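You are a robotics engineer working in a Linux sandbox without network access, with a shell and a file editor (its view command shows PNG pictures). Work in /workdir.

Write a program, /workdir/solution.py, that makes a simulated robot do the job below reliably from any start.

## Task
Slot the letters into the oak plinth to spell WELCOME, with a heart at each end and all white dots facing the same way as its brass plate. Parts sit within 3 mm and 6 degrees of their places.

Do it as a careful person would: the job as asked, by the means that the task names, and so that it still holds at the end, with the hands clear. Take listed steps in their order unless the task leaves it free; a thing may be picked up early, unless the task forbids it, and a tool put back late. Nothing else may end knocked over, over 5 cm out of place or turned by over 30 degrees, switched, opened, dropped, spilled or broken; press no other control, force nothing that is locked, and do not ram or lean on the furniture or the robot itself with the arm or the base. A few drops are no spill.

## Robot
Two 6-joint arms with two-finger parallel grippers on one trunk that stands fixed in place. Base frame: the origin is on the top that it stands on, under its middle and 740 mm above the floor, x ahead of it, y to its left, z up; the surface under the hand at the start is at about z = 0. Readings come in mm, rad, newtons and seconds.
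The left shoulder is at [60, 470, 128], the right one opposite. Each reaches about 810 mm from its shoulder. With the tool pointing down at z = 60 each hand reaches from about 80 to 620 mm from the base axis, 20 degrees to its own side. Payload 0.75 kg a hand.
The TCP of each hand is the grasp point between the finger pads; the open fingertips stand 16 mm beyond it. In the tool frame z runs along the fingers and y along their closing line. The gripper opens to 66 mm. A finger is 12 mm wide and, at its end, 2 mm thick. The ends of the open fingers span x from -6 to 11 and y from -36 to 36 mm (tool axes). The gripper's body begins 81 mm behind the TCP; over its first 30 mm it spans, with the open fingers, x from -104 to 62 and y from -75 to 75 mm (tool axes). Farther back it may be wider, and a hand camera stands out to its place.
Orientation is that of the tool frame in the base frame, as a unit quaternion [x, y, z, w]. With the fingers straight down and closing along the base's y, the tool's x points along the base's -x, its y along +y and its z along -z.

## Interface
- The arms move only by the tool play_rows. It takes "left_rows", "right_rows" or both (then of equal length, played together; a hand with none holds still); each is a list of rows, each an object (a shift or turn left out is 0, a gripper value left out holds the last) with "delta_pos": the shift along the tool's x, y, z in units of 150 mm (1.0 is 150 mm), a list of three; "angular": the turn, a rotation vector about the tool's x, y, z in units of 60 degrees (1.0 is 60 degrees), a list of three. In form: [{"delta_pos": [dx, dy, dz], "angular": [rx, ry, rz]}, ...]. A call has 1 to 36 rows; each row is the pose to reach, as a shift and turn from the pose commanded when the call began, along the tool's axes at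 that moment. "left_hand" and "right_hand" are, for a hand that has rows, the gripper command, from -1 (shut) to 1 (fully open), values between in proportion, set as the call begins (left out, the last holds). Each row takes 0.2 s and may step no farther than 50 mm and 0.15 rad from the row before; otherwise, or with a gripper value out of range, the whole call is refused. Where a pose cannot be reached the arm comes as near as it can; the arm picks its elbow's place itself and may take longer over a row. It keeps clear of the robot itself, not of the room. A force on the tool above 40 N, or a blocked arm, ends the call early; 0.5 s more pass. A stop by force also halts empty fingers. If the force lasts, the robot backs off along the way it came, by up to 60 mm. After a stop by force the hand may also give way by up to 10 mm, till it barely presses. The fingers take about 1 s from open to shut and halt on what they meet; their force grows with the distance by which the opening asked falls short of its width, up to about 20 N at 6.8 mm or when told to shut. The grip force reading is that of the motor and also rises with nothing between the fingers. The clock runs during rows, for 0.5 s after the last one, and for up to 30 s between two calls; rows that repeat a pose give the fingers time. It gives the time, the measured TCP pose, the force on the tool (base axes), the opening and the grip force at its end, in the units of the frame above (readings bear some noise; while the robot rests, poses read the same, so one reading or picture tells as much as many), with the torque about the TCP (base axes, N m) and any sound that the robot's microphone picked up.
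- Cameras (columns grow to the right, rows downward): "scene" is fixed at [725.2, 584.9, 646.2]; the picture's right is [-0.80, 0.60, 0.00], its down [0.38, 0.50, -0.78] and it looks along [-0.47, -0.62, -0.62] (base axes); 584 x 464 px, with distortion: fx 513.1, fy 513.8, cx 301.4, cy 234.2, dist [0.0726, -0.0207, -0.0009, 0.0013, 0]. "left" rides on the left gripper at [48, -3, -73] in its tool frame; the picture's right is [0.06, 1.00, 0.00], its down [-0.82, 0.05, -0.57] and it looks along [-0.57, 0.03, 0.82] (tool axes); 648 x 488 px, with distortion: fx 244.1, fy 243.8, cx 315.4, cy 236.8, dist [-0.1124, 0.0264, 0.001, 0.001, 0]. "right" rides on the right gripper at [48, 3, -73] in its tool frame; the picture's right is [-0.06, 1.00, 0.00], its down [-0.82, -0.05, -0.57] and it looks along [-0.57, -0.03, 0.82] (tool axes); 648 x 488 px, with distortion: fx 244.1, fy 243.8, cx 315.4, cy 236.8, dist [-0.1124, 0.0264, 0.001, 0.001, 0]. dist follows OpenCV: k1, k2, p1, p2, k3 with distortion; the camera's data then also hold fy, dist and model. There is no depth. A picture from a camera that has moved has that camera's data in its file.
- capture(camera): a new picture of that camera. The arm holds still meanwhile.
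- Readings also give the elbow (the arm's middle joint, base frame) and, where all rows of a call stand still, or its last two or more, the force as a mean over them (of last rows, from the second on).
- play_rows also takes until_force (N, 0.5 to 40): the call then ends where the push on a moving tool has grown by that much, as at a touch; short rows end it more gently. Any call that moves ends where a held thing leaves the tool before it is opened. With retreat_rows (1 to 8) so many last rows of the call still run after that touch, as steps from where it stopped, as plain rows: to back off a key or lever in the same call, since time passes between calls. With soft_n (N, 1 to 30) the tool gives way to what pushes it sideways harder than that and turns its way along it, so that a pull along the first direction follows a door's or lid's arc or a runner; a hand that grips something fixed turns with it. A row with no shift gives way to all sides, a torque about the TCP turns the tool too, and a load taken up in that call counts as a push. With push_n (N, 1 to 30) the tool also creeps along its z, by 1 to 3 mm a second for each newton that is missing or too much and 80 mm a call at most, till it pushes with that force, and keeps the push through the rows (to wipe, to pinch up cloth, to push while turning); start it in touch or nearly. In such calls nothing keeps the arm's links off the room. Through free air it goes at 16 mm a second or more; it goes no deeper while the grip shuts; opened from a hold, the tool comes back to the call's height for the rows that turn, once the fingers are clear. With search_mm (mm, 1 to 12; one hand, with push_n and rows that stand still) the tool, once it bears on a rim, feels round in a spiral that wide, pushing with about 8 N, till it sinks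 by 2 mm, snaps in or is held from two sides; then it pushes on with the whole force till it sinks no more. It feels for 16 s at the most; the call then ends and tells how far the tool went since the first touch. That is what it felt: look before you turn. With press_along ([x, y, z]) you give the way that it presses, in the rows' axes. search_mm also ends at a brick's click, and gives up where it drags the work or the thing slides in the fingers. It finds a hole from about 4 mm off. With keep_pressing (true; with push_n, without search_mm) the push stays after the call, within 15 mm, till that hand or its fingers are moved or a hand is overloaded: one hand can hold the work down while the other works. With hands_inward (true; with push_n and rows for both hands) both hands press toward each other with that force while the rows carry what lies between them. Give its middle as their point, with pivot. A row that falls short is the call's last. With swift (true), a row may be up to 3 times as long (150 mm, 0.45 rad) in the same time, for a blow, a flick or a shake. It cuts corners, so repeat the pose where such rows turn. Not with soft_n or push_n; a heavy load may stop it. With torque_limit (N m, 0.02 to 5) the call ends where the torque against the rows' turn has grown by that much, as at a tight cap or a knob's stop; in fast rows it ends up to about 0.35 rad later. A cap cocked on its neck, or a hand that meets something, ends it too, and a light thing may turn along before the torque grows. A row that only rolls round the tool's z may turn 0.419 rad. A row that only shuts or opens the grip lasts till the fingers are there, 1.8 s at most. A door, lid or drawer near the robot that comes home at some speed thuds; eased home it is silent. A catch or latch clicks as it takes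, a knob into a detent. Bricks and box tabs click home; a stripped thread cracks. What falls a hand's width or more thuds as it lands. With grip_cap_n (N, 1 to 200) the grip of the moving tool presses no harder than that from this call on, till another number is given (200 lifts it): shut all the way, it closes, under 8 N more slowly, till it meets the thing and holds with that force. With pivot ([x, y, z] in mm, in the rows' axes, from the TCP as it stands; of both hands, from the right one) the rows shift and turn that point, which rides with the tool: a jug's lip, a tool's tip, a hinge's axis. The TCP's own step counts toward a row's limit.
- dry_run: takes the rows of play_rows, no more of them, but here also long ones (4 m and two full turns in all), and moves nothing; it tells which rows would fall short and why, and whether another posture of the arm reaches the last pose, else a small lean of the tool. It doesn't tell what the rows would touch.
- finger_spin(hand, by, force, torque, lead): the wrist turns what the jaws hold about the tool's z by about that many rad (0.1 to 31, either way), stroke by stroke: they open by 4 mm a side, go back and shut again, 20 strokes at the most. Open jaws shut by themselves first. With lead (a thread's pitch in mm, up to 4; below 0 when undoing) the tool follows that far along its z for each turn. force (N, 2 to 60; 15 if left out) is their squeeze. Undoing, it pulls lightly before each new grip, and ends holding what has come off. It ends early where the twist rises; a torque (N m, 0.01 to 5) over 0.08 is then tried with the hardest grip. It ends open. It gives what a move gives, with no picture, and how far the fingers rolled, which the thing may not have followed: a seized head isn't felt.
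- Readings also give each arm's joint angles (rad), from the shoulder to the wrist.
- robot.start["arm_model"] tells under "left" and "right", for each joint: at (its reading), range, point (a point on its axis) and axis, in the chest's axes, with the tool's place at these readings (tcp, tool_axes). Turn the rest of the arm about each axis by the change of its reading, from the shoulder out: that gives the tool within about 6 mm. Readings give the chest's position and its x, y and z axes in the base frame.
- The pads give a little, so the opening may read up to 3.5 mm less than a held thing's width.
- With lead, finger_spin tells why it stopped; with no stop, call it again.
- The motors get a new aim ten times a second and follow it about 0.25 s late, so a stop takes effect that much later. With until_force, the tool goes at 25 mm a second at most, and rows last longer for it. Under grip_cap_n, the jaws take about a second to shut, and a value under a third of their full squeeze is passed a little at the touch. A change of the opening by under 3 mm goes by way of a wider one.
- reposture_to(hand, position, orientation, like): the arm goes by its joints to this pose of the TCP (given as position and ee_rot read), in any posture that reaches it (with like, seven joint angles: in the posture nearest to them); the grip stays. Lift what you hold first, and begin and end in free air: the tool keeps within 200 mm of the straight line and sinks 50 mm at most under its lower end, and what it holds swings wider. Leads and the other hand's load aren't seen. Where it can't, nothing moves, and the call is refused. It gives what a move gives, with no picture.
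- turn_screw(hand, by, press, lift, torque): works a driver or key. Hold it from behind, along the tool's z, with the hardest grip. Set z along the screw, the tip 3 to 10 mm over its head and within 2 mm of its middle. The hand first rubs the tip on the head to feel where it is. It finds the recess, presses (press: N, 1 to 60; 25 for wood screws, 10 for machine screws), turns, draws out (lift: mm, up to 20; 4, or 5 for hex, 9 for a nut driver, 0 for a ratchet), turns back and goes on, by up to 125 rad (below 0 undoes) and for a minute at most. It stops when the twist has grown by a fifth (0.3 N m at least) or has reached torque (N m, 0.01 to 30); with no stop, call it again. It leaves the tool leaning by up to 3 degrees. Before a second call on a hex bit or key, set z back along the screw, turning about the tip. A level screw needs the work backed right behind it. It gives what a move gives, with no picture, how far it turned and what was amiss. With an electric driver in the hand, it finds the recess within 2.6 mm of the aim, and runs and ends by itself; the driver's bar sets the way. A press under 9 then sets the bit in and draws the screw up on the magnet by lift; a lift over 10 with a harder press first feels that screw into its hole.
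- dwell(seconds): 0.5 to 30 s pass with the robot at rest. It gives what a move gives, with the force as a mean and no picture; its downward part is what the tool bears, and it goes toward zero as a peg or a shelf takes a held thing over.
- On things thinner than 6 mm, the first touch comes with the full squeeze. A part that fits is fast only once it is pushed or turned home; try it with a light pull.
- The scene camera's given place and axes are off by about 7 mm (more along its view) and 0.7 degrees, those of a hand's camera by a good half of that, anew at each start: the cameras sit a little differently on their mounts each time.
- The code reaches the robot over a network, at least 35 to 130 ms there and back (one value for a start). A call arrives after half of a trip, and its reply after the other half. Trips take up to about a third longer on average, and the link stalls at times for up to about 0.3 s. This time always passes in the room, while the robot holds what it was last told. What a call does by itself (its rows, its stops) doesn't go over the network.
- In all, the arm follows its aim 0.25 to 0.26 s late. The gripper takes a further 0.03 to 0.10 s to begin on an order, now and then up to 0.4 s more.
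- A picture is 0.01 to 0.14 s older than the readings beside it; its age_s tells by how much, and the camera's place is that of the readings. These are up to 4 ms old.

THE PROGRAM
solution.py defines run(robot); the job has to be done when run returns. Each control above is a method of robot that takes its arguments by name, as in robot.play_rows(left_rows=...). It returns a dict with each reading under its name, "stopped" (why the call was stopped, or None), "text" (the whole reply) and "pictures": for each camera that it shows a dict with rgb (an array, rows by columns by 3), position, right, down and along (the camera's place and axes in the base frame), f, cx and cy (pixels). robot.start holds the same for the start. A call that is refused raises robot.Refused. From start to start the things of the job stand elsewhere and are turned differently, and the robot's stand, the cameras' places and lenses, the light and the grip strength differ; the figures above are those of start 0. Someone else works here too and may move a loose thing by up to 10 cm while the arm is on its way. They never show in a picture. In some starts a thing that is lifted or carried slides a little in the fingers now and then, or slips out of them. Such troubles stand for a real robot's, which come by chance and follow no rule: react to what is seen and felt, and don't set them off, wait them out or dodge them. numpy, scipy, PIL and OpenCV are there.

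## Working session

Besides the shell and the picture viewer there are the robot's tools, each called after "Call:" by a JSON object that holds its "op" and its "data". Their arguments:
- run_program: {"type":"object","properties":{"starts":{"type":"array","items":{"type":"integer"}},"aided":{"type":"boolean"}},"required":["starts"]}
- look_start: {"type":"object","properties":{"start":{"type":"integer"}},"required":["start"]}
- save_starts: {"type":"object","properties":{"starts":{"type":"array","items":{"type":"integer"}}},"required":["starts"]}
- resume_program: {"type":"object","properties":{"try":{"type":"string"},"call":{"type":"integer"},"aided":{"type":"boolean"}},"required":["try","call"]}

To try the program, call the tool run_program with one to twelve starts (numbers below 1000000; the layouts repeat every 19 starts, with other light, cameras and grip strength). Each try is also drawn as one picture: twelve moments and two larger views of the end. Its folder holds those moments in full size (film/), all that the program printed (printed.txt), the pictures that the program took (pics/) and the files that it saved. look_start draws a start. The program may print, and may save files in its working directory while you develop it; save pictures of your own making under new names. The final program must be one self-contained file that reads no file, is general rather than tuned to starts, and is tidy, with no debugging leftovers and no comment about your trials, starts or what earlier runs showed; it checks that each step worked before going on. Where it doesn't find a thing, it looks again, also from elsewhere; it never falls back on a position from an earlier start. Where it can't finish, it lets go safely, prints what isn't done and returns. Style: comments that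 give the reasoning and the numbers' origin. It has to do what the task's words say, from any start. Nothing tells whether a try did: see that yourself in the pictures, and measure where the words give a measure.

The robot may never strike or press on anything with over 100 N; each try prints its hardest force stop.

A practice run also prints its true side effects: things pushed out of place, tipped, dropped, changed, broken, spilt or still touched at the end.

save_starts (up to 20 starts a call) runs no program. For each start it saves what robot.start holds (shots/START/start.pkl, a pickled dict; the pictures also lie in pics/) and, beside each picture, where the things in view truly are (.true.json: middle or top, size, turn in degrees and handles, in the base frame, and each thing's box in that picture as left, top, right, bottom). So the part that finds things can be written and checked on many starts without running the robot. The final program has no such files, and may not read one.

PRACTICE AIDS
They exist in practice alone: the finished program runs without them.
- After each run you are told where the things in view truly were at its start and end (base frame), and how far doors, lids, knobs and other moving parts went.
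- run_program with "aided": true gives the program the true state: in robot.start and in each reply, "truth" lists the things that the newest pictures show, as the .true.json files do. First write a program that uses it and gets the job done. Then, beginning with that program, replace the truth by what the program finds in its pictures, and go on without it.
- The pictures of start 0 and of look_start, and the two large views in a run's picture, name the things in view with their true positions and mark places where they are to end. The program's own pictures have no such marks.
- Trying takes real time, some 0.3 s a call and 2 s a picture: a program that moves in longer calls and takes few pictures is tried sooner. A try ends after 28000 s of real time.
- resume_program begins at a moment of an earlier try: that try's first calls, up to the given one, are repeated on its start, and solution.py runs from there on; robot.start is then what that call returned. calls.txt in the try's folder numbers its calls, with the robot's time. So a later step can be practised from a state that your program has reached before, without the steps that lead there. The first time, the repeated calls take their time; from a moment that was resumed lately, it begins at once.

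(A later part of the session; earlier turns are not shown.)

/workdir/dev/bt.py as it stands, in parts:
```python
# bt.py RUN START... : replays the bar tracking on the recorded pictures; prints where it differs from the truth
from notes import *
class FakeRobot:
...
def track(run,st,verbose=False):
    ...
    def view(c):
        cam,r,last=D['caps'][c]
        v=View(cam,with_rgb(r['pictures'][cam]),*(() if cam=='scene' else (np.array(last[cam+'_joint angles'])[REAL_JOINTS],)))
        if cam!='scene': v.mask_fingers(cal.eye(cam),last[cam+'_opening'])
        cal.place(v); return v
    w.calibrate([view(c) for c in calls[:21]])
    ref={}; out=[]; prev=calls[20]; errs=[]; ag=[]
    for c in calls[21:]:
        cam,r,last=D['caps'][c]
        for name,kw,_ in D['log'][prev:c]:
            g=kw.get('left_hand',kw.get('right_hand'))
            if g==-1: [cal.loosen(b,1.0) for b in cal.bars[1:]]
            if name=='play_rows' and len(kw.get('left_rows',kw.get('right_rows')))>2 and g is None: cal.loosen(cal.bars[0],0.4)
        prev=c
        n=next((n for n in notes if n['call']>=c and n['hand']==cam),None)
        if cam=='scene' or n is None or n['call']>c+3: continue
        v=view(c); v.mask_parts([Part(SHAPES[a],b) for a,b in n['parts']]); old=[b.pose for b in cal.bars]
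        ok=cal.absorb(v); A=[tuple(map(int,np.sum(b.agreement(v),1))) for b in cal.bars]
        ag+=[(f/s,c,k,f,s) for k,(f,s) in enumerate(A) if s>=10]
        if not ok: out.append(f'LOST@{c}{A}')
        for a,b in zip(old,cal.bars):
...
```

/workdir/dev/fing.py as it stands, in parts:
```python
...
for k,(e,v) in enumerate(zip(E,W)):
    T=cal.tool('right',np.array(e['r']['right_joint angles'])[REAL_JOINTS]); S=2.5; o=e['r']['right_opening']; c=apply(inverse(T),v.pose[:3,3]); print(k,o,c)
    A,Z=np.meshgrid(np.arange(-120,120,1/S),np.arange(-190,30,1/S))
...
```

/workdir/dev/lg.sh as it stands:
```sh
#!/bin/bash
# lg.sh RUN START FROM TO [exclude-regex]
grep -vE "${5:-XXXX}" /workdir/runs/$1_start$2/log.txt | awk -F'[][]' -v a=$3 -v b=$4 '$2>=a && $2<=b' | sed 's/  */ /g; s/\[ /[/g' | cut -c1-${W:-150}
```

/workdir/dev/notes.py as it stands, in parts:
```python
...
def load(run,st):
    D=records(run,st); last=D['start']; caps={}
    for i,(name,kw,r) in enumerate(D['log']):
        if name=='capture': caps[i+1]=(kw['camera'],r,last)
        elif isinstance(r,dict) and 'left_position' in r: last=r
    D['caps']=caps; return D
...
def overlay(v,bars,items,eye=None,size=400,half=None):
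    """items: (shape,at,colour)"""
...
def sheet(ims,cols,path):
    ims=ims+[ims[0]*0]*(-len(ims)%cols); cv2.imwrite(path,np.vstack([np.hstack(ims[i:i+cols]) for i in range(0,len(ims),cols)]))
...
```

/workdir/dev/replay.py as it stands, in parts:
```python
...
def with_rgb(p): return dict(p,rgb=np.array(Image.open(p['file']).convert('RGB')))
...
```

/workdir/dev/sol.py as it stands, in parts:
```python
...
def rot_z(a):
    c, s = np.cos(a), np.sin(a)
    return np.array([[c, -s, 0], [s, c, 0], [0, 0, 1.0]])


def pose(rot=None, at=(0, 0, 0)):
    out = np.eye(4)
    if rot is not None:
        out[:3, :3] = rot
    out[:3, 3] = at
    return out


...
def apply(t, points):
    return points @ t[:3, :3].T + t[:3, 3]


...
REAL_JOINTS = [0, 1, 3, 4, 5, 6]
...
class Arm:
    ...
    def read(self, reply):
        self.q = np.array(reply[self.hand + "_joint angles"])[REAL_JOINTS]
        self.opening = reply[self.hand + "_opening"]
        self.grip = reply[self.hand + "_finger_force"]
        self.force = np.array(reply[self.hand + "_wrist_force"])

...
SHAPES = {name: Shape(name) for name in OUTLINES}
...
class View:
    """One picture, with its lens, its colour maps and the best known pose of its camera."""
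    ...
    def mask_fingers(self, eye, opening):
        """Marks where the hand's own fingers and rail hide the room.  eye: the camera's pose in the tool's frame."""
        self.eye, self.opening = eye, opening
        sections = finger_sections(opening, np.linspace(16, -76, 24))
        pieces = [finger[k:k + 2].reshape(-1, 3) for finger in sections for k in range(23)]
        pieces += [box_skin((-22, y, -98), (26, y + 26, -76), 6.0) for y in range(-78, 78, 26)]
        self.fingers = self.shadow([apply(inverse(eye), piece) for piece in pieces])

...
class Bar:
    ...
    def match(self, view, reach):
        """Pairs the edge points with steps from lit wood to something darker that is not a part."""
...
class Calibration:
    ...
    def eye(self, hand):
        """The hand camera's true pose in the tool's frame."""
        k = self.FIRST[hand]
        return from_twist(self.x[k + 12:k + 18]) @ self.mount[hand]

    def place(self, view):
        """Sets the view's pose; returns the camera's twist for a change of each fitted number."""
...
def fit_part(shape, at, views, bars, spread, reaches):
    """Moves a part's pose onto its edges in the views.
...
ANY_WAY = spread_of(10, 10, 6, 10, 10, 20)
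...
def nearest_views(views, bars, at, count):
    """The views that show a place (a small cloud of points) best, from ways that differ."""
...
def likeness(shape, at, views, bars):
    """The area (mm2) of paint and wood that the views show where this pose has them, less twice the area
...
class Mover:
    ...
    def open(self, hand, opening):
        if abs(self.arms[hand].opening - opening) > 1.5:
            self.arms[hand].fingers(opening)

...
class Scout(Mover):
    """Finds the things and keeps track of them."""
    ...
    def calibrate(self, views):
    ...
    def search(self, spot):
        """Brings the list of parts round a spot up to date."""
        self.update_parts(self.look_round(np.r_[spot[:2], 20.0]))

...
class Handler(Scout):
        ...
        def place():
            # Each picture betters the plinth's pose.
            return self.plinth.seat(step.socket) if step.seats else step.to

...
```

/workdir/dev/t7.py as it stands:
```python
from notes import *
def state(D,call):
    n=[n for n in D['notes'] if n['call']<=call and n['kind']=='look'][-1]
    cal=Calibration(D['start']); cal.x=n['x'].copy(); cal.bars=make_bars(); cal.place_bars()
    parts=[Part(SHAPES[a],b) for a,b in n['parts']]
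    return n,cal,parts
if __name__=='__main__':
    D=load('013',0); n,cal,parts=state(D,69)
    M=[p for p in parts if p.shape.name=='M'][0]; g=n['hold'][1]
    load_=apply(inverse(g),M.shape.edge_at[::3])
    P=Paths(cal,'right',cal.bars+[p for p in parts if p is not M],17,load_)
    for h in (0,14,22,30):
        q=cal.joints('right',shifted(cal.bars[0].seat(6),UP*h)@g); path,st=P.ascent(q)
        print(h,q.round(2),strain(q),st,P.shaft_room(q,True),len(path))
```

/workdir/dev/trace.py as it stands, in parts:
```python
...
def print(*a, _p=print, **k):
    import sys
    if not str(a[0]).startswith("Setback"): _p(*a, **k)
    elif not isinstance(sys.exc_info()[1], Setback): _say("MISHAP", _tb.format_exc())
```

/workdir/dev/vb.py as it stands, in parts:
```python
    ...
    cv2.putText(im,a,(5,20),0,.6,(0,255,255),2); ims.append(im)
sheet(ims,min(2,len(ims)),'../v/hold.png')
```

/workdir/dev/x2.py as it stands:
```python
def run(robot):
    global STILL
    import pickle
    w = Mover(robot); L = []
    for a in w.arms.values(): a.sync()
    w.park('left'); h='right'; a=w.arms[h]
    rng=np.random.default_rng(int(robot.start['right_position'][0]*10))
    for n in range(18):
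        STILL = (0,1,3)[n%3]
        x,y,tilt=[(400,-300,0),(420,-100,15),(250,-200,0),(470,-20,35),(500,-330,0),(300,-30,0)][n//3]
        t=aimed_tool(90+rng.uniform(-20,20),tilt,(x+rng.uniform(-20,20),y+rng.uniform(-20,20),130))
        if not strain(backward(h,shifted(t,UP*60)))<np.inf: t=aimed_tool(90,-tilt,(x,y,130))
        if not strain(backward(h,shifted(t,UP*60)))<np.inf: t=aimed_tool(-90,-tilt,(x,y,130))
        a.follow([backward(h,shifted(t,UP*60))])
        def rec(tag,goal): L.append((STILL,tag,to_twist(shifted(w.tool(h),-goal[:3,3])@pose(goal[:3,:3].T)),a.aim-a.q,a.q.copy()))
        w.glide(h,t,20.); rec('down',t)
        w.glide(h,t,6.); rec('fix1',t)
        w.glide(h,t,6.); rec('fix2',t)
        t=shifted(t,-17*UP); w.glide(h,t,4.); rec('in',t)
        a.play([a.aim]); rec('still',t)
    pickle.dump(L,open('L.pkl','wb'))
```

Call:
{"op": "run_program", "data": {"starts": [20,28,31,32,49,65], "aided": true}}

```text
start 20: the program ran to its end; ended at 1186 s after 674 calls; force stops 0; side effects: none; picture: runs/020_start20/film.png
truly, at the start (base frame, mm): oak plinth middle [414.0, -113.0, 15.0], turned 92.0 degrees; dotted heart middle [333.0, -378.0, 31.0], turned 87.0 degrees; dotted double-you letter middle [378.0, 213.0, 40.0], turned -104.0 degrees; dotted ee letter middle [382.0, -427.0, 40.0], turned 59.0 degrees; dotted ell letter middle [218.0, -33.0, 40.0], turned -79.0 degrees; dotted cee letter middle [224.0, -168.0, 40.0], turned 53.0 degrees; dotted oh letter middle [220.0, -101.0, 40.0], turned 105.0 degrees; dotted em letter middle [361.0, -519.0, 40.0], turned -30.0 degrees; dotted ee letter middle [200.0, 189.0, 40.0], turned 122.0 degrees; dotted heart middle [285.0, 5.0, 37.0], turned 90.0 degrees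; letter holder middle [285.0, 85.0, 10.0], turned 90.0 degrees; dotted tee letter middle [285.0, -265.0, 46.0], turned 90.0 degrees; letter holder middle [285.0, -345.0, 10.0], turned 90.0 degrees
truly, at the end (base frame, mm): oak plinth middle [414.0, -113.0, 15.0], turned 92.0 degrees; dotted heart middle [423.0, -341.0, 47.0], turned 92.0 degrees; dotted double-you letter middle [81.0, -3.0, 9.0], turned -39.0 degrees; dotted ee letter middle [418.0, -226.0, 56.0], turned 92.0 degrees; dotted ell letter middle [417.0, -169.0, 56.0], turned 93.0 degrees; dotted cee letter middle [413.0, -112.0, 56.0], turned 93.0 degrees; dotted oh letter middle [411.0, -55.0, 56.0], turned 93.0 degrees; dotted em letter middle [409.0, 1.0, 56.0], turned 92.0 degrees; dotted ee letter middle [407.0, 58.0, 56.0], turned 92.0 degrees; dotted heart middle [405.0, 114.0, 47.0], turned 92.0 degrees; letter holder middle [285.0, -345.0, 10.0], turned 90.0 degrees; dotted tee letter middle [285.0, -265.0, 46.0], turned 90.0 degrees
Not done: W (socket 2) not seated.

start 28: the program ran to its end; ended at 795 s after 382 calls; force stops 0; side effects: none; picture: runs/020_start28/film.png
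truly, at the start (base frame, mm): oak plinth middle [531.0, -141.0, 15.0], turned 105.0 degrees; dotted heart middle [261.0, -267.0, 37.0], turned 84.0 degrees; dotted double-you letter middle [567.0, 200.0, 40.0], turned 153.0 degrees; dotted ee letter middle [376.0, -284.0, 40.0], turned 61.0 degrees; dotted ell letter middle [239.0, -18.0, 40.0], turned 40.0 degrees; dotted cee letter middle [392.0, -211.0, 40.0], turned 106.0 degrees; dotted oh letter middle [319.0, -8.0, 40.0], turned 48.0 degrees; dotted em letter middle [522.0, -503.0, 40.0], turned 150.0 degrees; dotted ee letter middle [467.0, 192.0, 40.0], turned -106.0 degrees; dotted heart middle [385.0, 5.0, 37.0], turned 90.0 degrees; dotted tee letter middle [269.0, -188.0, 46.0], turned 84.0 degrees; letter holder middle [385.0, 85.0, 10.0], turned 90.0 degrees; letter holder middle [261.0, -267.0, 10.0], turned 84.0 degrees
truly, at the end (base frame, mm): oak plinth middle [531.0, -141.0, 15.0], turned 105.0 degrees; dotted heart middle [592.0, -361.0, 47.0], turned 105.0 degrees; dotted double-you letter middle [576.0, -307.0, 56.0], turned 106.0 degrees; dotted ee letter middle [562.0, -252.0, 56.0], turned 105.0 degrees; dotted ell letter middle [547.0, -196.0, 56.0], turned 105.0 degrees; dotted cee letter middle [531.0, -141.0, 56.0], turned 104.0 degrees; dotted oh letter middle [516.0, -86.0, 56.0], turned 105.0 degrees; dotted em letter middle [502.0, -31.0, 56.0], turned 105.0 degrees; dotted ee letter middle [486.0, 24.0, 56.0], turned 106.0 degrees; dotted heart middle [471.0, 79.0, 47.0], turned 106.0 degrees; letter holder middle [261.0, -267.0, 10.0], turned 84.0 degrees; dotted tee letter middle [269.0, -188.0, 46.0], turned 84.0 degrees
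Done: all nine parts are seated.

start 31: the program ran to its end; ended at 627 s after 348 calls; force stops 0; side effects: none; picture: runs/020_start31/film.png
truly, at the start (base frame, mm): oak plinth middle [479.0, -99.0, 15.0], turned 82.0 degrees; dotted heart middle [175.0, -201.0, 31.0], turned 115.0 degrees; dotted double-you letter middle [507.0, 238.0, 40.0], turned -123.0 degrees; dotted ee letter middle [268.0, -308.0, 40.0], turned -23.0 degrees; dotted ell letter middle [229.0, 178.0, 40.0], turned -53.0 degrees; dotted cee letter middle [261.0, -242.0, 40.0], turned -49.0 degrees; dotted oh letter middle [222.0, -72.0, 40.0], turned 168.0 degrees; dotted em letter middle [227.0, -491.0, 40.0], turned -149.0 degrees; dotted ee letter middle [377.0, 376.0, 40.0], turned 86.0 degrees; dotted heart middle [219.0, 81.0, 31.0], turned 3.0 degrees; dotted tee letter middle [335.0, -215.0, 46.0], turned 90.0 degrees; letter holder middle [335.0, 135.0, 10.0], turned 90.0 degrees; letter holder middle [335.0, -295.0, 10.0], turned 90.0 degrees
truly, at the end (base frame, mm): oak plinth middle [479.0, -98.0, 15.0], turned 82.0 degrees; dotted heart middle [447.0, -324.0, 47.0], turned 82.0 degrees; dotted double-you letter middle [455.0, -267.0, 56.0], turned 81.0 degrees; dotted ee letter middle [463.0, -211.0, 56.0], turned 82.0 degrees; dotted ell letter middle [472.0, -154.0, 56.0], turned 82.0 degrees; dotted cee letter middle [480.0, -98.0, 56.0], turned 82.0 degrees; dotted oh letter middle [488.0, -42.0, 56.0], turned 83.0 degrees; dotted em letter middle [495.0, 15.0, 56.0], turned 82.0 degrees; dotted ee letter middle [504.0, 71.0, 56.0], turned 82.0 degrees; dotted heart middle [513.0, 127.0, 47.0], turned 81.0 degrees; letter holder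 middle [335.0, -295.0, 10.0], turned 90.0 degrees; dotted tee letter middle [335.0, -215.0, 46.0], turned 90.0 degrees
Done: all nine parts are seated.

start 32: the program ran to its end; ended at 527 s after 266 calls; force stops 0; side effects: none; picture: runs/020_start32/film.png
truly, at the start (base frame, mm): oak plinth middle [477.0, -84.0, 15.0], turned 92.0 degrees; dotted heart middle [188.0, -229.0, 31.0], turned 133.0 degrees; dotted double-you letter middle [344.0, 195.0, 46.0], turned 91.0 degrees; dotted ee letter middle [228.0, -307.0, 40.0], turned -112.0 degrees; dotted ell letter middle [239.0, 77.0, 40.0], turned 62.0 degrees; dotted cee letter middle [241.0, -123.0, 40.0], turned 152.0 degrees; dotted oh letter middle [348.0, -45.0, 46.0], turned 91.0 degrees; dotted em letter middle [403.0, -391.0, 40.0], turned 12.0 degrees; dotted ee letter middle [227.0, 316.0, 40.0], turned 134.0 degrees; dotted heart middle [213.0, 1.0, 31.0], turned -37.0 degrees; dotted tee letter middle [335.0, -215.0, 46.0], turned 90.0 degrees; letter holder middle [335.0, -295.0, 10.0], turned 90.0 degrees; letter holder middle [345.0, 115.0, 10.0], turned 91.0 degrees
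truly, at the end (base frame, mm): oak plinth middle [477.0, -84.0, 15.0], turned 92.0 degrees; dotted heart middle [486.0, -311.0, 47.0], turned 93.0 degrees; dotted double-you letter middle [483.0, -254.0, 56.0], turned 92.0 degrees; dotted ee letter middle [482.0, -197.0, 56.0], turned 92.0 degrees; dotted ell letter middle [479.0, -140.0, 56.0], turned 93.0 degrees; dotted cee letter middle [477.0, -83.0, 56.0], turned 93.0 degrees; dotted oh letter middle [476.0, -26.0, 56.0], turned 92.0 degrees; dotted em letter middle [473.0, 31.0, 56.0], turned 92.0 degrees; dotted ee letter middle [470.0, 87.0, 56.0], turned 92.0 degrees; dotted heart middle [469.0, 145.0, 47.0], turned 92.0 degrees; letter holder middle [335.0, -295.0, 10.0], turned 90.0 degrees; dotted tee letter middle [335.0, -215.0, 46.0], turned 90.0 degrees
Done: all nine parts are seated.

start 49: the program ran to its end; ended at 1028 s after 568 calls; force stops 0; side effects: none; picture: runs/020_start49/film.png
truly, at the start (base frame, mm): oak plinth middle [491.0, -92.0, 15.0], turned 80.0 degrees; dotted heart middle [240.0, -306.0, 24.0], turned -163.0 degrees; dotted double-you letter middle [214.0, 112.0, 40.0], turned -68.0 degrees; dotted ee letter middle [547.0, -401.0, 40.0], turned 4.0 degrees; dotted ell letter middle [351.0, 155.0, 46.0], turned 90.0 degrees; dotted cee letter middle [246.0, -257.0, 9.0], turned 99.0 degrees; dotted oh letter middle [263.0, -101.0, 40.0], turned 67.0 degrees; dotted em letter middle [215.0, -453.0, 40.0], turned -74.0 degrees; dotted ee letter middle [163.0, 136.0, 40.0], turned 69.0 degrees; dotted heart middle [270.0, 16.0, 31.0], turned 157.0 degrees; dotted tee letter middle [335.0, -215.0, 46.0], turned 90.0 degrees; letter holder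 middle [351.0, 155.0, 10.0], turned 90.0 degrees; letter holder middle [335.0, -295.0, 10.0], turned 90.0 degrees
truly, at the end (base frame, mm): oak plinth middle [491.0, -92.0, 15.0], turned 80.0 degrees; dotted heart middle [454.0, -317.0, 47.0], turned 80.0 degrees; dotted double-you letter middle [463.0, -261.0, 56.0], turned 80.0 degrees; dotted ee letter middle [472.0, -204.0, 56.0], turned 81.0 degrees; dotted ell letter middle [482.0, -148.0, 56.0], turned 80.0 degrees; dotted cee letter middle [491.0, -92.0, 56.0], turned 81.0 degrees; dotted oh letter middle [501.0, -36.0, 56.0], turned 80.0 degrees; dotted em letter middle [510.0, 20.0, 56.0], turned 80.0 degrees; dotted ee letter middle [519.0, 76.0, 56.0], turned 80.0 degrees; dotted heart middle [529.0, 133.0, 47.0], turned 81.0 degrees; letter holder middle [335.0, -295.0, 10.0], turned 90.0 degrees; dotted tee letter middle [335.0, -215.0, 46.0], turned 90.0 degrees; letter holder middle [351.0, 155.0, 10.0], turned 90.0 degrees
Done: all nine parts are seated.

start 65: the program ran to its end; ended at 572 s after 357 calls; force stops 0; side effects: none; picture: runs/020_start65/film.png
truly, at the start (base frame, mm): oak plinth middle [339.0, -82.0, 15.0], turned 89.0 degrees; dotted heart middle [101.0, -247.0, 31.0], turned -101.0 degrees; dotted double-you letter middle [210.0, 257.0, 40.0], turned 88.0 degrees; dotted ee letter middle [99.0, -350.0, 40.0], turned 94.0 degrees; dotted ell letter middle [146.0, 107.0, 40.0], turned 150.0 degrees; dotted cee letter middle [167.0, -106.0, 40.0], turned -15.0 degrees; dotted oh letter middle [99.0, -65.0, 40.0], turned -18.0 degrees; dotted em letter middle [154.0, -344.0, 40.0], turned 160.0 degrees; dotted ee letter middle [462.0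, 264.0, 40.0], turned -150.0 degrees; dotted heart middle [241.0, 61.0, 37.0], turned 88.0 degrees; letter holder middle [235.0, -295.0, 10.0], turned 90.0 degrees; letter holder middle [244.0, 141.0, 10.0], turned 88.0 degrees; dotted tee letter middle [235.0, -215.0, 46.0], turned 90.0 degrees
truly, at the end (base frame, mm): oak plinth middle [339.0, -82.0, 15.0], turned 89.0 degrees; dotted heart middle [336.0, -311.0, 47.0], turned 89.0 degrees; dotted double-you letter middle [337.0, -253.0, 56.0], turned 90.0 degrees; dotted ee letter middle [337.0, -196.0, 56.0], turned 89.0 degrees; dotted ell letter middle [338.0, -139.0, 56.0], turned 89.0 degrees; dotted cee letter middle [339.0, -82.0, 56.0], turned 89.0 degrees; dotted oh letter middle [339.0, -26.0, 56.0], turned 90.0 degrees; dotted em letter middle [340.0, 32.0, 56.0], turned 89.0 degrees; dotted ee letter middle [341.0, 89.0, 56.0], turned 90.0 degrees; dotted heart middle [341.0, 145.0, 47.0], turned 89.0 degrees; letter holder middle [235.0, -295.0, 10.0], turned 90.0 degrees; dotted tee letter middle [235.0, -215.0, 46.0], turned 90.0 degrees
Done: all nine parts are seated.
```

```bash
cd /workdir; python dev/sum.py 020; python dev/ck.py 020
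```

```text
020_start20 SURVEY@51 M->6r E->7l w ~ C->4r ~ L->3r heart->8l heart->0r ~ W->1l(t) [208 W has slid in fingers] m again(t) ~ [270 way down is not clear] m again(t) ~ [297 way down is not clear] m again(t) ~ [315 way down is not clear] m again(t) ~ [334 way down is not clear] m again(t) W->1l(t) ~ [387 W doesn't look as expected] search O->5r ~ ~ w ~ E->2r W->1r(t) [487 stopped in row 8 (right hand): held thing left t] [490 W has slipped out] search SURVEY@541 SURVEY@586 SURVEY@631 SURVEY@672 END@674 real 1266 

020_start28 SURVEY@46 SURVEY@87 M->6r E->7l O->5r [150 O has slid in fingers] m again w C->4r ~ [183 way down is not clear] m again ~ w heart->8l L->3r E->2r [268 stopped in row 1 (right hand): held thing left t] [271 E has slipped out] search E->2r heart->0r ~ W->1l(t) W->1r END@382 real 817 

020_start31 SURVEY@46 M->6r w O->5r ~ w f ~ [89 O doesn't go down] m again(t) O->5r ~ E->7l heart->8l ~ w C->4r L->3l(t) L->3r E->2r W->1l(t) ~ W->1r heart->0r END@348 real 657 

020_start32 SURVEY@46 O->5r M->6r ~ C->4r E->7l L->3r heart->8l [167 heart has slid in fingers] m again ~ E->2r W->1r heart->0r END@266 real 503 

020_start49 SURVEY@46 M->6rB(t) [136 M has slid in fingers] m again(t) [149 M has slid in fingers] [152 M has slipped out] search M->6rB(t) M->6r O->5rB(t) O->5r w E->7l heart->8l heart->0r [305 heart has slid in fingers] m again [314 heart has slid in fingers] m again ~ w f [336 heart has slid in fingers] m again(t) C->4rB(t) C->4r [389 C has slid in fingers] m again ~ w f ~ L->3r E->2r [442 E has slid in fingers] m again [449 stopped in row 6 (right hand): held thing left t] [452 E has slipped out] search E->2rB(t) E->2r ~ ~ W->1r [518 W has slid in fingers] m again heart->0r END@568 real 1189 

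020_start65 SURVEY@46 O->5r M->6r w C->4r E->7l ~ L->3r heart->8l E->2r [190 arm fell short] E->2rB(t) [230 arm fell short] E->2r(t) E->2r [283 E has slid in fingers] m again W->1r ~ heart->0r ~ ~ END@357 real 566 

219
undetected:
  020_start20 378 slide 0.9 ratio 1.33 note -1.00 err 7.3 False dtilt 18
  020_start20 380 slide 0.8 ratio 1.28 note -1.00 err 8.3 False dtilt 19
  020_start20 384 slide 2.8 ratio 1.30 note 1.28 err 6.0 False dtilt 16
  020_start49 326 slide 4.7 ratio 0.80 note 0.83 err 4.1 False dtilt 2
  020_start49 328 slide 1.2 ratio 0.77 note -1.00 err 4.3 False dtilt 2
  020_start65 342 slide 5.2 ratio 0.90 note 0.94 err 4.0 False dtilt 8
false alarms:
  020_start28 150 slide 3.7 ratio 0.70 note -1.00 err 1.2 True dtilt 0
  020_start49 305 slide 0.8 ratio 0.71 note -1.00 err 3.5 True dtilt 3
  020_start49 314 slide 0.9 ratio 0.71 note -1.00 err 3.4 True dtilt 0
followed ok: [(4.1, 0.76, 0.83), (3.4, 0.87, 0.78)] 27
still ok ratios [0.71 0.78 0.96 1.01]
true alarms [(0.6, 0.18, 27), (3.8, 0.73, 4), (8.1, 1.06, 8), (4.1, 0.32, 23), (4.2, 0.39, 8), (7.9, 0.96, 8), (4.2, 0.25, 22), (6.8, 0.23, 26), (4.9, 0.54, 17)]
```

```bash
cd /workdir; W=170 dev/lg.sh 020 20 200 392 'glide|look (right|left)'; echo; W=170 dev/lg.sh 020 20 474 560 'glide|look (right|left)' | head -40
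```

```text
[201] locate W [0.1 0.1 0.2 -0.1 -0.1 -0.1] share 0.97 TRUTH d [-2.8 -3.3 0.2] dyaw -0.2 tilt 0 (est 0.3)
[204] note [-0.2 0.6 -0.4 0.1 -0. -0.3] share 0.90 TRUTH d [-3. -3.2 1.3] dyaw -0.1 tilt 0 (est 0.2)
[205] held 16.7 27.8 off plan [0.3 0. 0.4 0. -0.1 0. ]
[208] SETBACK the W has slid in the fingers
[208] check [0.3 -0.3 0.4 -0.2 -0.2 -0. ] share 0.16/0.90 TRUTH d [0.6 -5.9 26.5] dyaw 0.3 tilt 69 (est 0.3)
[216] note [-0.1 -0. 0.3 0. -0.8 -0.1] share 0.91 TRUTH d [-3. -4.6 -0.5] dyaw -0.1 tilt 70 (est 69.4)
[216] MEASURED [-34.4 0.5 -1.4 0. 69. -0.4] pad [-20.8 -0.4 34.9]
[268] PUT again [170. 30. 0.] yaw -45 up [0 0 100] cost 9.9
[270] note [-0.2 0.1 0.5 0. -0.4 0.1] share 0.79 TRUTH d [-1.9 -4.6 0.5] dyaw -0.6 tilt 1 (est 2.1)
[270] check* [1.1 -0.1 1.5 -0.3 1.9 0.2] share 0.82/0.91 TRUTH d [-1.9 -4.6 0.5] dyaw -0.6 tilt 1 (est 2.1)
[270] SETBACK the way down is not clear
[276] note [-0.2 -0. 0.3 0. -0.9 -0. ] share 0.87 TRUTH d [-4.2 -3.1 0.4] dyaw -1.4 tilt 70 (est 69.3)
[276] MEASURED [-0.3 0.1 -1.6 0.2 -1.8 0. ] pad [-21.7 -0.4 35. ]
[295] PUT again [170. 30. 0.] yaw -45 up [0 0 100] cost 10.0
[297] note [-0.2 0.1 0.7 0.1 -0.4 0. ] share 0.82 TRUTH d [-1.6 -5.3 0.4] dyaw -0.1 tilt 1 (est 2.4)
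[297] check* [0.5 -0.1 1.1 -0.3 2.1 0.1] share 0.82/0.87 TRUTH d [-1.6 -5.3 0.4] dyaw -0.1 tilt 1 (est 2.4)
[297] SETBACK the way down is not clear
[303] note [0.1 0. 0.3 0. -0.8 0. ] share 0.87 TRUTH d [-3.9 -2.6 0.5] dyaw -1.9 tilt 70 (est 69.1)
[303] MEASURED [-0.6 -0. -1.2 0.2 -2.1 -0.2] pad [-21.5 -0.4 35. ]
[313] PUT again [170. 30. 0.] yaw -45 up [0 0 100] cost 10.0
[315] note [-0. 0. 0.5 0. -0.4 0. ] share 0.85 TRUTH d [-2. -4.1 0.2] dyaw -0.7 tilt 1 (est 2.2)
[315] check* [0.8 0. 1.4 -0.2 2.1 0.1] share 0.87/0.87 TRUTH d [-2. -4.1 0.2] dyaw -0.7 tilt 1 (est 2.2)
[315] SETBACK the way down is not clear
[321] note [-0.2 0. 0.2 0. -0.6 0. ] share 0.81 TRUTH d [-3.1 -3. 0.3] dyaw -2.9 tilt 70 (est 69.3)
[321] MEASURED [-0.3 -0.1 -1.4 0.2 -2.1 -0.2] pad [-21.9 -0.4 35. ]
[332] PUT again [170. 30. 0.] yaw -45 up [0 0 100] cost 10.0
[334] note [-0.1 -0. 0.6 -0. -0.2 0. ] share 0.82 TRUTH d [-2. -5.5 1.4] dyaw -0.6 tilt 1 (est 2.0)
[334] check* [0.5 0. 1.3 -0.2 2.2 0.1] share 0.82/0.81 TRUTH d [-2. -5.5 1.4] dyaw -0.6 tilt 1 (est 2.0)
[334] SETBACK the way down is not clear
[340] note [0.1 0. 0.2 -0. -0.7 0. ] share 0.87 TRUTH d [-4.4 -3.6 1.2] dyaw -3.1 tilt 70 (est 69.4)
[340] MEASURED [-0.4 0. -1.2 0.1 -2.1 0.1] pad [-22. -0.4 34.9]
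[352] PUT again [156. 134. 17.2] yaw 135 up [-94 0 35] cost 5.1
[355] check [0.1 -0. 0. -0.1 -0. -0. ] share 0.91/0.87 TRUTH d [-2.3 -4.5 0.3] dyaw -2.9 tilt 70 (est 69.4)
[357] check [-0.1 -0. -0. -0. 0.2 -0. ] share 0.88/0.87 TRUTH d [-2.2 -4.2 -0.2] dyaw -3.5 tilt 69 (est 68.9)
[360] check [0.1 -0.2 0.1 -0.3 -0.5 -0.1] share 0.88/0.87 TRUTH d [-1.7 -4.4 0.2] dyaw -1.3 tilt 69 (est 69.5)
[363] locate W [0.5 0.2 1. -0.7 0. 0.3] share 0.77 TRUTH d [-3.4 -3.6 6. ] dyaw -0.5 tilt 88 (est 69.3)
[365] PICK W->1 left A pad [3. 0. 43.] x [-0.9 0. -0.5] lean 39>30 cost 7.4 [170. 0. 0.] yaw 135 up [0 0 100]
[368] locate W [0.7 -0. 1.6 0.1 0. -0.1] share 0.64 TRUTH d [-4.6 -2.3 5.9] dyaw -0.9 tilt 88 (est 69.4)
[372] note [-4.2 0.2 0.6 0. 5.2 -0.6] share 0.46 TRUTH d [-5. -1.6 5.9] dyaw 5.8 tilt 88 (est 69.4)
[373] held 17.3 28.2 off plan [-0.9 0. 0.5 0. -0.3 0. ]
[378] check [0.3 0.8 -0.2 2.1 -0.2 1. ] share 0.61/0.46 TRUTH d [1.2 -6.5 5.8] dyaw -0.9 tilt 23 (est 4.5)
[380] check [0.3 0.7 -0.2 1.8 -0. 0.9] share 0.59/0.46 TRUTH d [1.3 -8.5 5.8] dyaw -0.4 tilt 19 (est 0.2)
[384] note [-3.4 0.4 0. 0.2 4. -0.7] share 0.59 TRUTH d [1.5 -6.5 3.7] dyaw 0.5 tilt 19 (est 3.5)
[384] check* [2.6 0.6 -0.9 1.9 -2.4 0.2] share 0.60/0.46 TRUTH d [1.5 -6.5 3.7] dyaw 0.5 tilt 19 (est 3.5)
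[387] SETBACK the W doesn't look as expected
[387] locate W [0. 0. 0. 0. 0. 0.] share 0.06 
[388] SEARCH [170. 0. 39.5]

[478] PICK W->1 right A pad [-11. 0. 27.] x [-0. 0. -1.] lean 2>1 cost 8.6 [208.1 -79.8 23.6] yaw -165 up [-100 0 2]
[482] locate W [-0.1 -0.3 0.1 0. -0.1 -0. ] share 0.90 TRUTH d [-1.9 -4.1 0.1] dyaw -6.4 tilt 88 (est 87.7)
[485] note [-0.2 0.5 -0.2 0.3 0.2 -0.2] share 0.94 TRUTH d [-1.9 -4.2 0.1] dyaw -5.2 tilt 88 (est 87.7)
[486] held 17.3 28.0 off plan [0.2 0. -0.2 0. 0. 0. ]
[487] STOPPED stopped in row 8 (right hand): the held thing left the tool; the commanded pose is now the measured one
[487] SETBACK stopped in row 8 (right hand): the held thing left the tool; the commanded pose is now the measured one
[490] SETBACK the W has slipped out
[491] SEARCH [131.6 36.4 156.6]
[500] found [('W', '[53.7 -38. 8.8] yaw -39 up [0 -100 0]', np.float64(3.2))] total 10
[541] SURVEY ['[411.9 -116.4 0. ] yaw 93 up [0 0 100]', '[283.9 -348.5 0. ] yaw 90 up [0 0 100]', '[282.4 81.1 0. ] yaw 90 up [0 0 100]']
[541] O [408.9 -59.2 16.1] yaw 93 up [0 0 100] 1.4
[541] C [411.2 -115.1 15.9] yaw 93 up [0 0 100] inf
[541] M [406.4 -2.2 16.3] yaw 92 up [1 0 100] 1.2
[541] E [416.4 -230.3 16.3] yaw 92 up [0 0 100] inf
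[541] E [404.6 54.7 16.1] yaw 92 up [0 0 100] inf
[541] L [414.8 -171.9 16.1] yaw 93 up [0 0 100] inf
[541] heart [421.5 -344.4 16.2] yaw 93 up [0 0 100] 1.5
[541] heart [402. 111.3 16.2] yaw 93 up [1 0 100] 1.2
[541] T [283.7 -268.7 6.6] yaw 90 up [-2 -1 100] 0.1
[541] W [53.7 -38. 8.8] yaw -39 up [0 -100 0] 3.2
```

View /workdir/runs/020_start20/film.png

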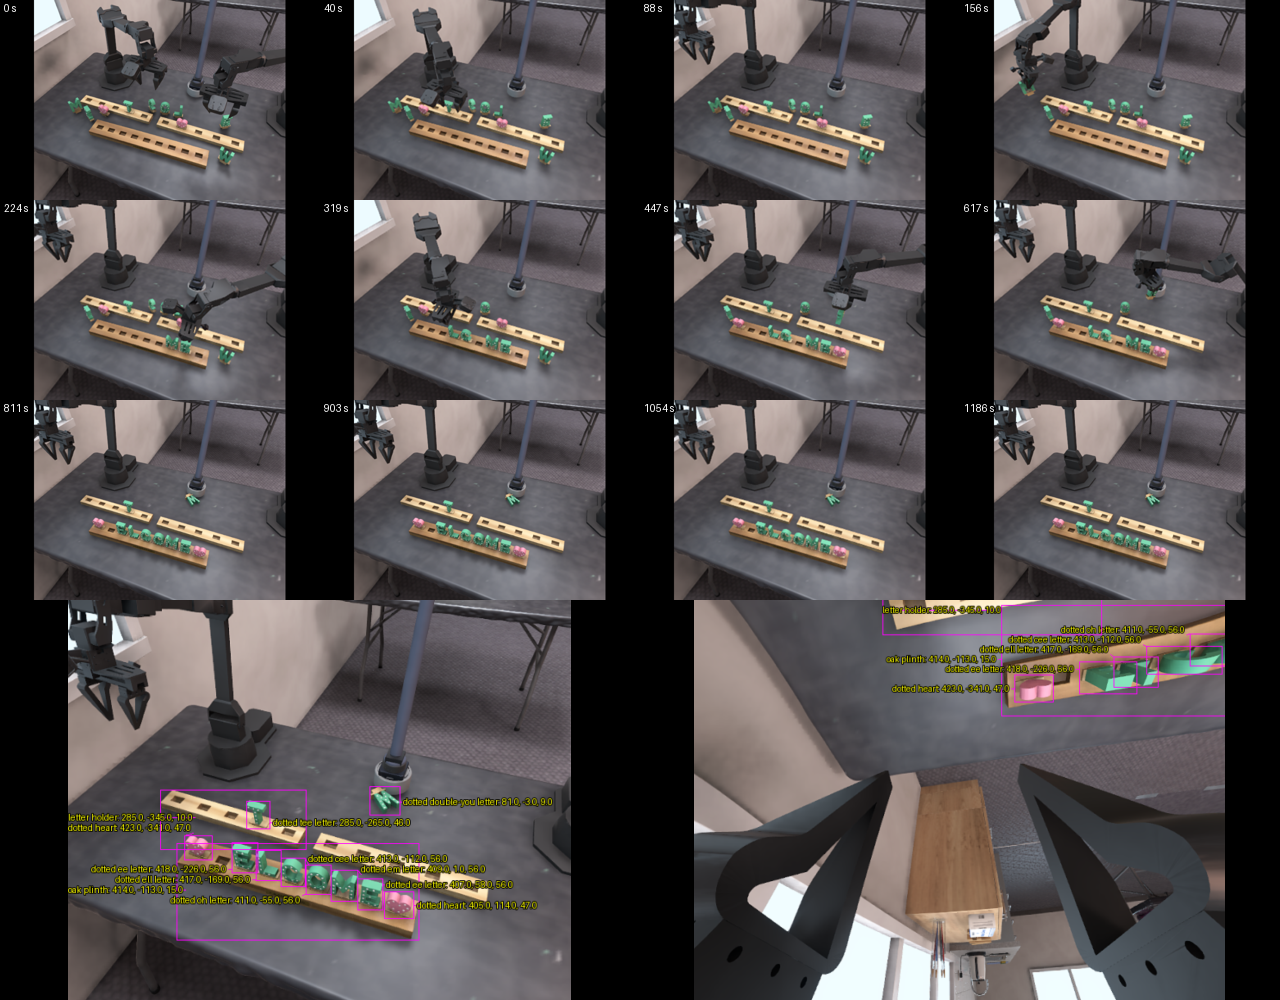

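```bash
cd /workdir; cat > dev/lc.py <<'EOF'
import sys,glob,re,numpy as np
def vec(s): return np.array(list(map(float,s.split())))
R=[]
for d in sorted(sum((glob.glob(f'/workdir/runs/{r}_start*') for r in sys.argv[1:]),[])):
    L=open(d+'/log.txt').read().split('\n'); D=[vec(m[1]) for l in L if (m:=re.search(r'locate.*TRUTH d \[(.*?)\]',l))]
    if not D: continue
    base=np.median(D,0)
    for i,l in enumerate(L):
        m=re.match(r'\[(\d+)\] +locate (\w+) \[(.*?)\] share (\S+) *(?:TRUTH d \[(.*?)\].*tilt (\S+) \(est (\S+)\))?',l)
        if m: R.append((d[-11:],int(m[1]),m[2],float(m[4]),np.linalg.norm(vec(m[5])-base) if m[5] else 99,abs(float(m[6])-float(m[7])) if m[5] else 99))
print(len(R),np.percentile([r[3] for r in R if r[4]<4 and r[5]<5],[0,1,3,10,50]).round(2))
for r in R:
    if r[3]<.8 or r[4]>4 or r[5]>5: print('  %s %d %s share %.2f err %.1f dtilt %.0f'%r)
EOF
python dev/lc.py 016 018 020; W=170 dev/lg.sh 020 28 40 90 'glide' | head -30;  W=170 dev/lg.sh 020 65 183 260 'glide|look (r|l)'
```

```text
618 [0.21 0.66 0.79 0.88 0.95]
  016_start10 119 heart share 0.27 err 19.6 dtilt 38
  016_start10 243 L share 0.60 err 1.3 dtilt 0
  016_start10 354 L share 0.79 err 0.5 dtilt 0
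  016_start10 356 heart share 0.66 err 1.9 dtilt 0
  016_start10 356 heart share 0.71 err 1.1 dtilt 0
  016_start14 299 heart share 0.76 err 1.2 dtilt 0
  016_start14 342 E share 0.79 err 0.9 dtilt 0
  /016_start2 74 E share 0.87 err 4.3 dtilt 0
  /016_start5 315 heart share 0.68 err 1.2 dtilt 0
  /016_start6 221 C share 0.69 err 1.2 dtilt 0
  /016_start6 237 C share 0.76 err 1.4 dtilt 0
  /016_start6 282 C share 0.60 err 0.7 dtilt 1
  /016_start6 453 heart share 0.76 err 1.1 dtilt 0
  018_start11 250 O share 0.67 err 6.7 dtilt 18
  018_start11 252 O share 0.82 err 6.6 dtilt 18
  018_start11 609 O share 0.26 err 5.0 dtilt 0
  018_start11 881 O share 0.21 err 3.9 dtilt 0
  018_start46 465 heart share 0.76 err 1.4 dtilt 1
  018_start54 186 E share 0.44 err 11.0 dtilt 0
  018_start55 392 E share 0.72 err 0.4 dtilt 0
  018_start56 49 E share 0.96 err 5.0 dtilt 0
  018_start56 99 L share 0.93 err 4.2 dtilt 1
  018_start56 213 M share 0.97 err 4.1 dtilt 0
  018_start56 234 E share 0.97 err 4.5 dtilt 0
  018_start56 280 heart share 0.62 err 3.3 dtilt 0
  020_start20 363 W share 0.77 err 6.2 dtilt 19
  020_start20 368 W share 0.64 err 6.6 dtilt 19
  020_start20 387 W share 0.06 err 99.0 dtilt 99
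  020_start28 374 heart share 0.71 err 1.5 dtilt 0
  020_start31 339 O share 0.72 err 1.2 dtilt 0
  020_start49 127 M share 0.96 err 4.1 dtilt 0
  020_start49 297 heart share 0.62 err 3.1 dtilt 0
  020_start49 464 E share 0.60 err 1.6 dtilt 0
  020_start65 120 E share 0.92 err 4.5 dtilt 0
  020_start65 189 E share 0.94 err 4.3 dtilt 0
  020_start65 350 heart share 0.77 err 3.6 dtilt 0
[46] SURVEY ['[533.4 -141.6 0. ] yaw 106 up [0 0 100]', '[386. 84.2 0. ] yaw 90 up [0 0 100]', '[263.9 -269. 0. ] yaw 85 up [0 0 100]']
[46] O [320.8 -9.2 -0.1] yaw 48 up [0 0 100] 1.3
[46] M [525.8 -503.2 0.1] yaw 150 up [0 0 100] 0.1
[46] E [378.4 -285.6 0.5] yaw 61 up [0 0 100] inf
[46] E [468.1 191.3 0.3] yaw -106 up [0 0 100] inf
[46] C [394.1 -212.4 0.2] yaw 106 up [-1 0 100] inf
[46] W [567.8 199.5 0.5] yaw 153 up [0 0 100] 0.5
[46] L [240.3 -19.4 0.2] yaw 40 up [0 0 100] inf
[46] T [271. -189.4 6.3] yaw 85 up [0 0 100] 0.8
[46] heart [263.5 -269.1 6.4] yaw 85 up [0 0 100] 1.1
[87] SURVEY ['[533.3 -141.6 0. ] yaw 106 up [0 0 100]', '[385.9 84. 0. ] yaw 90 up [0 0 100]', '[263.8 -269.1 0. ] yaw 85 up [0 0 100]']
[87] O [320.8 -9.2 -0.1] yaw 48 up [0 0 100] 1.3
[87] M [525.8 -503.2 0.1] yaw 150 up [0 0 100] 0.1
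[87] E [378.4 -285.6 0.5] yaw 61 up [0 0 100] inf
[87] E [468.1 191.3 0.3] yaw -106 up [0 0 100] inf
[87] C [394.1 -212.4 0.2] yaw 106 up [-1 0 100] inf
[87] W [567.8 199.5 0.5] yaw 153 up [0 0 100] 0.5
[87] L [240.3 -19.4 0.2] yaw 40 up [0 0 100] inf
[87] T [270.9 -189.5 6.3] yaw 85 up [0 0 100] 0.8
[87] heart [263.4 -269.1 6.4] yaw 85 up [0 0 100] 1.1
[87] heart [390. 4.4 6.8] yaw -90 up [-1 7 100] 0.0
[90] look right [(29, 29), (0, 0), (4, 4)] slack [0.1 -0.1 0. 0. 0. -0. ]
[185] locate heart [-0.5 0.4 0.2 -0. 0.2 -0.3] share 0.90 TRUTH d [6.7 1.2 0.5] dyaw -0.6 tilt 0 (est 0.2)
[186] PICK E->2 right A pad [-11. 0. 67.] x [-0.9 0. 0.5] lean 30>30 cost 2.8 SEAT
[189] locate E [0.1 0.1 0.2 -0. 0.1 0.4] share 0.94 TRUTH d [0.6 3.5 -0.3] dyaw -0.9 tilt 0 (est 0.2)
[190] SETBACK the arm fell short
[225] PICK E->2 right B pad [0. -4. 73.5] x [-0. 0.9 0.5] lean 30>30 cost 8.0 [140. -90. 0.] yaw -45 up [0 0 100]
[228] locate E [0.2 -1.5 0.2 -0.7 0. -0.1] share 0.96 TRUTH d [1.6 3.8 -0.1] dyaw -1.0 tilt 0 (est 0.9)
[230] SETBACK the arm fell short
[252] PICK E->2 right A pad [13. 0. 27.] x [-1. 0. 0.3] lean 15>15 cost 10.5 [140. -90. 0.] yaw 75 up [0 0 100]
[255] locate E [-0.2 0.3 0.2 -0. -0.1 0. ] share 0.94 TRUTH d [1.3 3.5 0.1] dyaw -1.0 tilt 0 (est 0.9)
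[259] note [3.6 -0. 0.5 0.2 -2.3 0.5] share 0.80 TRUTH d [1. 3.5 0.1] dyaw -1.1 tilt 0 (est 0.7)
[260] held 16.8 33.3 off plan [-0.4 0. 0.4 0. 0.2 0. ]
```

```bash
cd /workdir/dev; python - <<'EOF'
from t7 import *
D=load('020',65)
for c in [186,190,223,224,225,229,230]:
    name,kw,r=D['log'][c-1]
    print(c,name,len(kw.get('right_rows',[])), [r[k] for k in r if 'reach' in k], r['text'][:330].replace('\n',' | ') if name=='dry_run' else '')
    if 'right_joint angles' in r: print('    q',np.array(r['right_joint angles'])[REAL_JOINTS], r['right_position'])
D=load('020',28); calls=sorted(D['caps'])
from bt import FakeRobot
w=Scout(FakeRobot(D['start'])); cal=w.cal
def view(c):
    cam,r,last=D['caps'][c]
    v=View(cam,with_rgb(r['pictures'][cam]),*(() if cam=='scene' else (np.array(last[cam+'_joint angles'])[REAL_JOINTS],)))
    if cam!='scene': v.mask_fingers(cal.eye(cam),last[cam+'_opening'])
    cal.place(v); return v
V=[view(c) for c in calls[:21]]; w.calibrate(V)
at=pose(rot_z(np.pi/2),(386,4.5,6)); S=SHAPES['heart']
vs=nearest_views(V[1:],cal.bars,apply(at,S.middle)+25*np.r_[np.eye(3),-np.eye(3)],8)
print(fit_part(S,at,vs[:5],cal.bars,ANY_WAY,(8,5,3))[1],likeness(S,at,vs,cal.bars),[round(likeness(S,at,[v],cal.bars)[1],2) for v in vs])
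ims=[]
for v in vs:
    ims.append(overlay(v,cal.bars,[(S,at,(255,0,0))],size=200))
for v in vs:
    v.rgb=np.array([[0,0,0],[150,100,40],[0,200,0],[255,100,200],[255,255,255]],np.uint8)[v.kinds]; ims.append(overlay(v,cal.bars,[(S,at,(255,0,0))],size=200))
sheet(ims,8,'../v/hold.png')
EOF
```

```text
186 dry_run 2 [''] every row is in reach
190 play_rows 9 ["row 4 (row 4: the arm would meet the robot's body; short by 9.0 mm and 0.0 rad)"] 
    q [ 1.43 -0.31  2.44 -0.11  1.54 -0.16] [98.2, -354.3, 101.8]
223 dry_run 2 [''] every row is in reach
224 dry_run 2 [''] every row is in reach
225 dry_run 2 [''] every row is in reach
229 play_rows 9 ["row 5 (row 5: the arm would meet the robot's body; short by 9.0 mm and 0.0 rad)"] 
    q [ 0.71 -0.41  2.51  0.3   1.47  0.58] [109.5, -350.8, 101.5]
230 play_rows 9 [] 
    q [ 0.72 -0.42  2.52  0.3   1.47  0.58] [106.6, -350.8, 101.6]
0.5777777777777777 (np.float64(845.5644467978316), np.float64(0.7538082500823008)) [np.float64(0.71), np.float64(0.86), np.float64(0.82), np.float64(0.84), np.float64(0.68), np.float64(0.85), np.float64(0.57), np.float64(0.75)]
```

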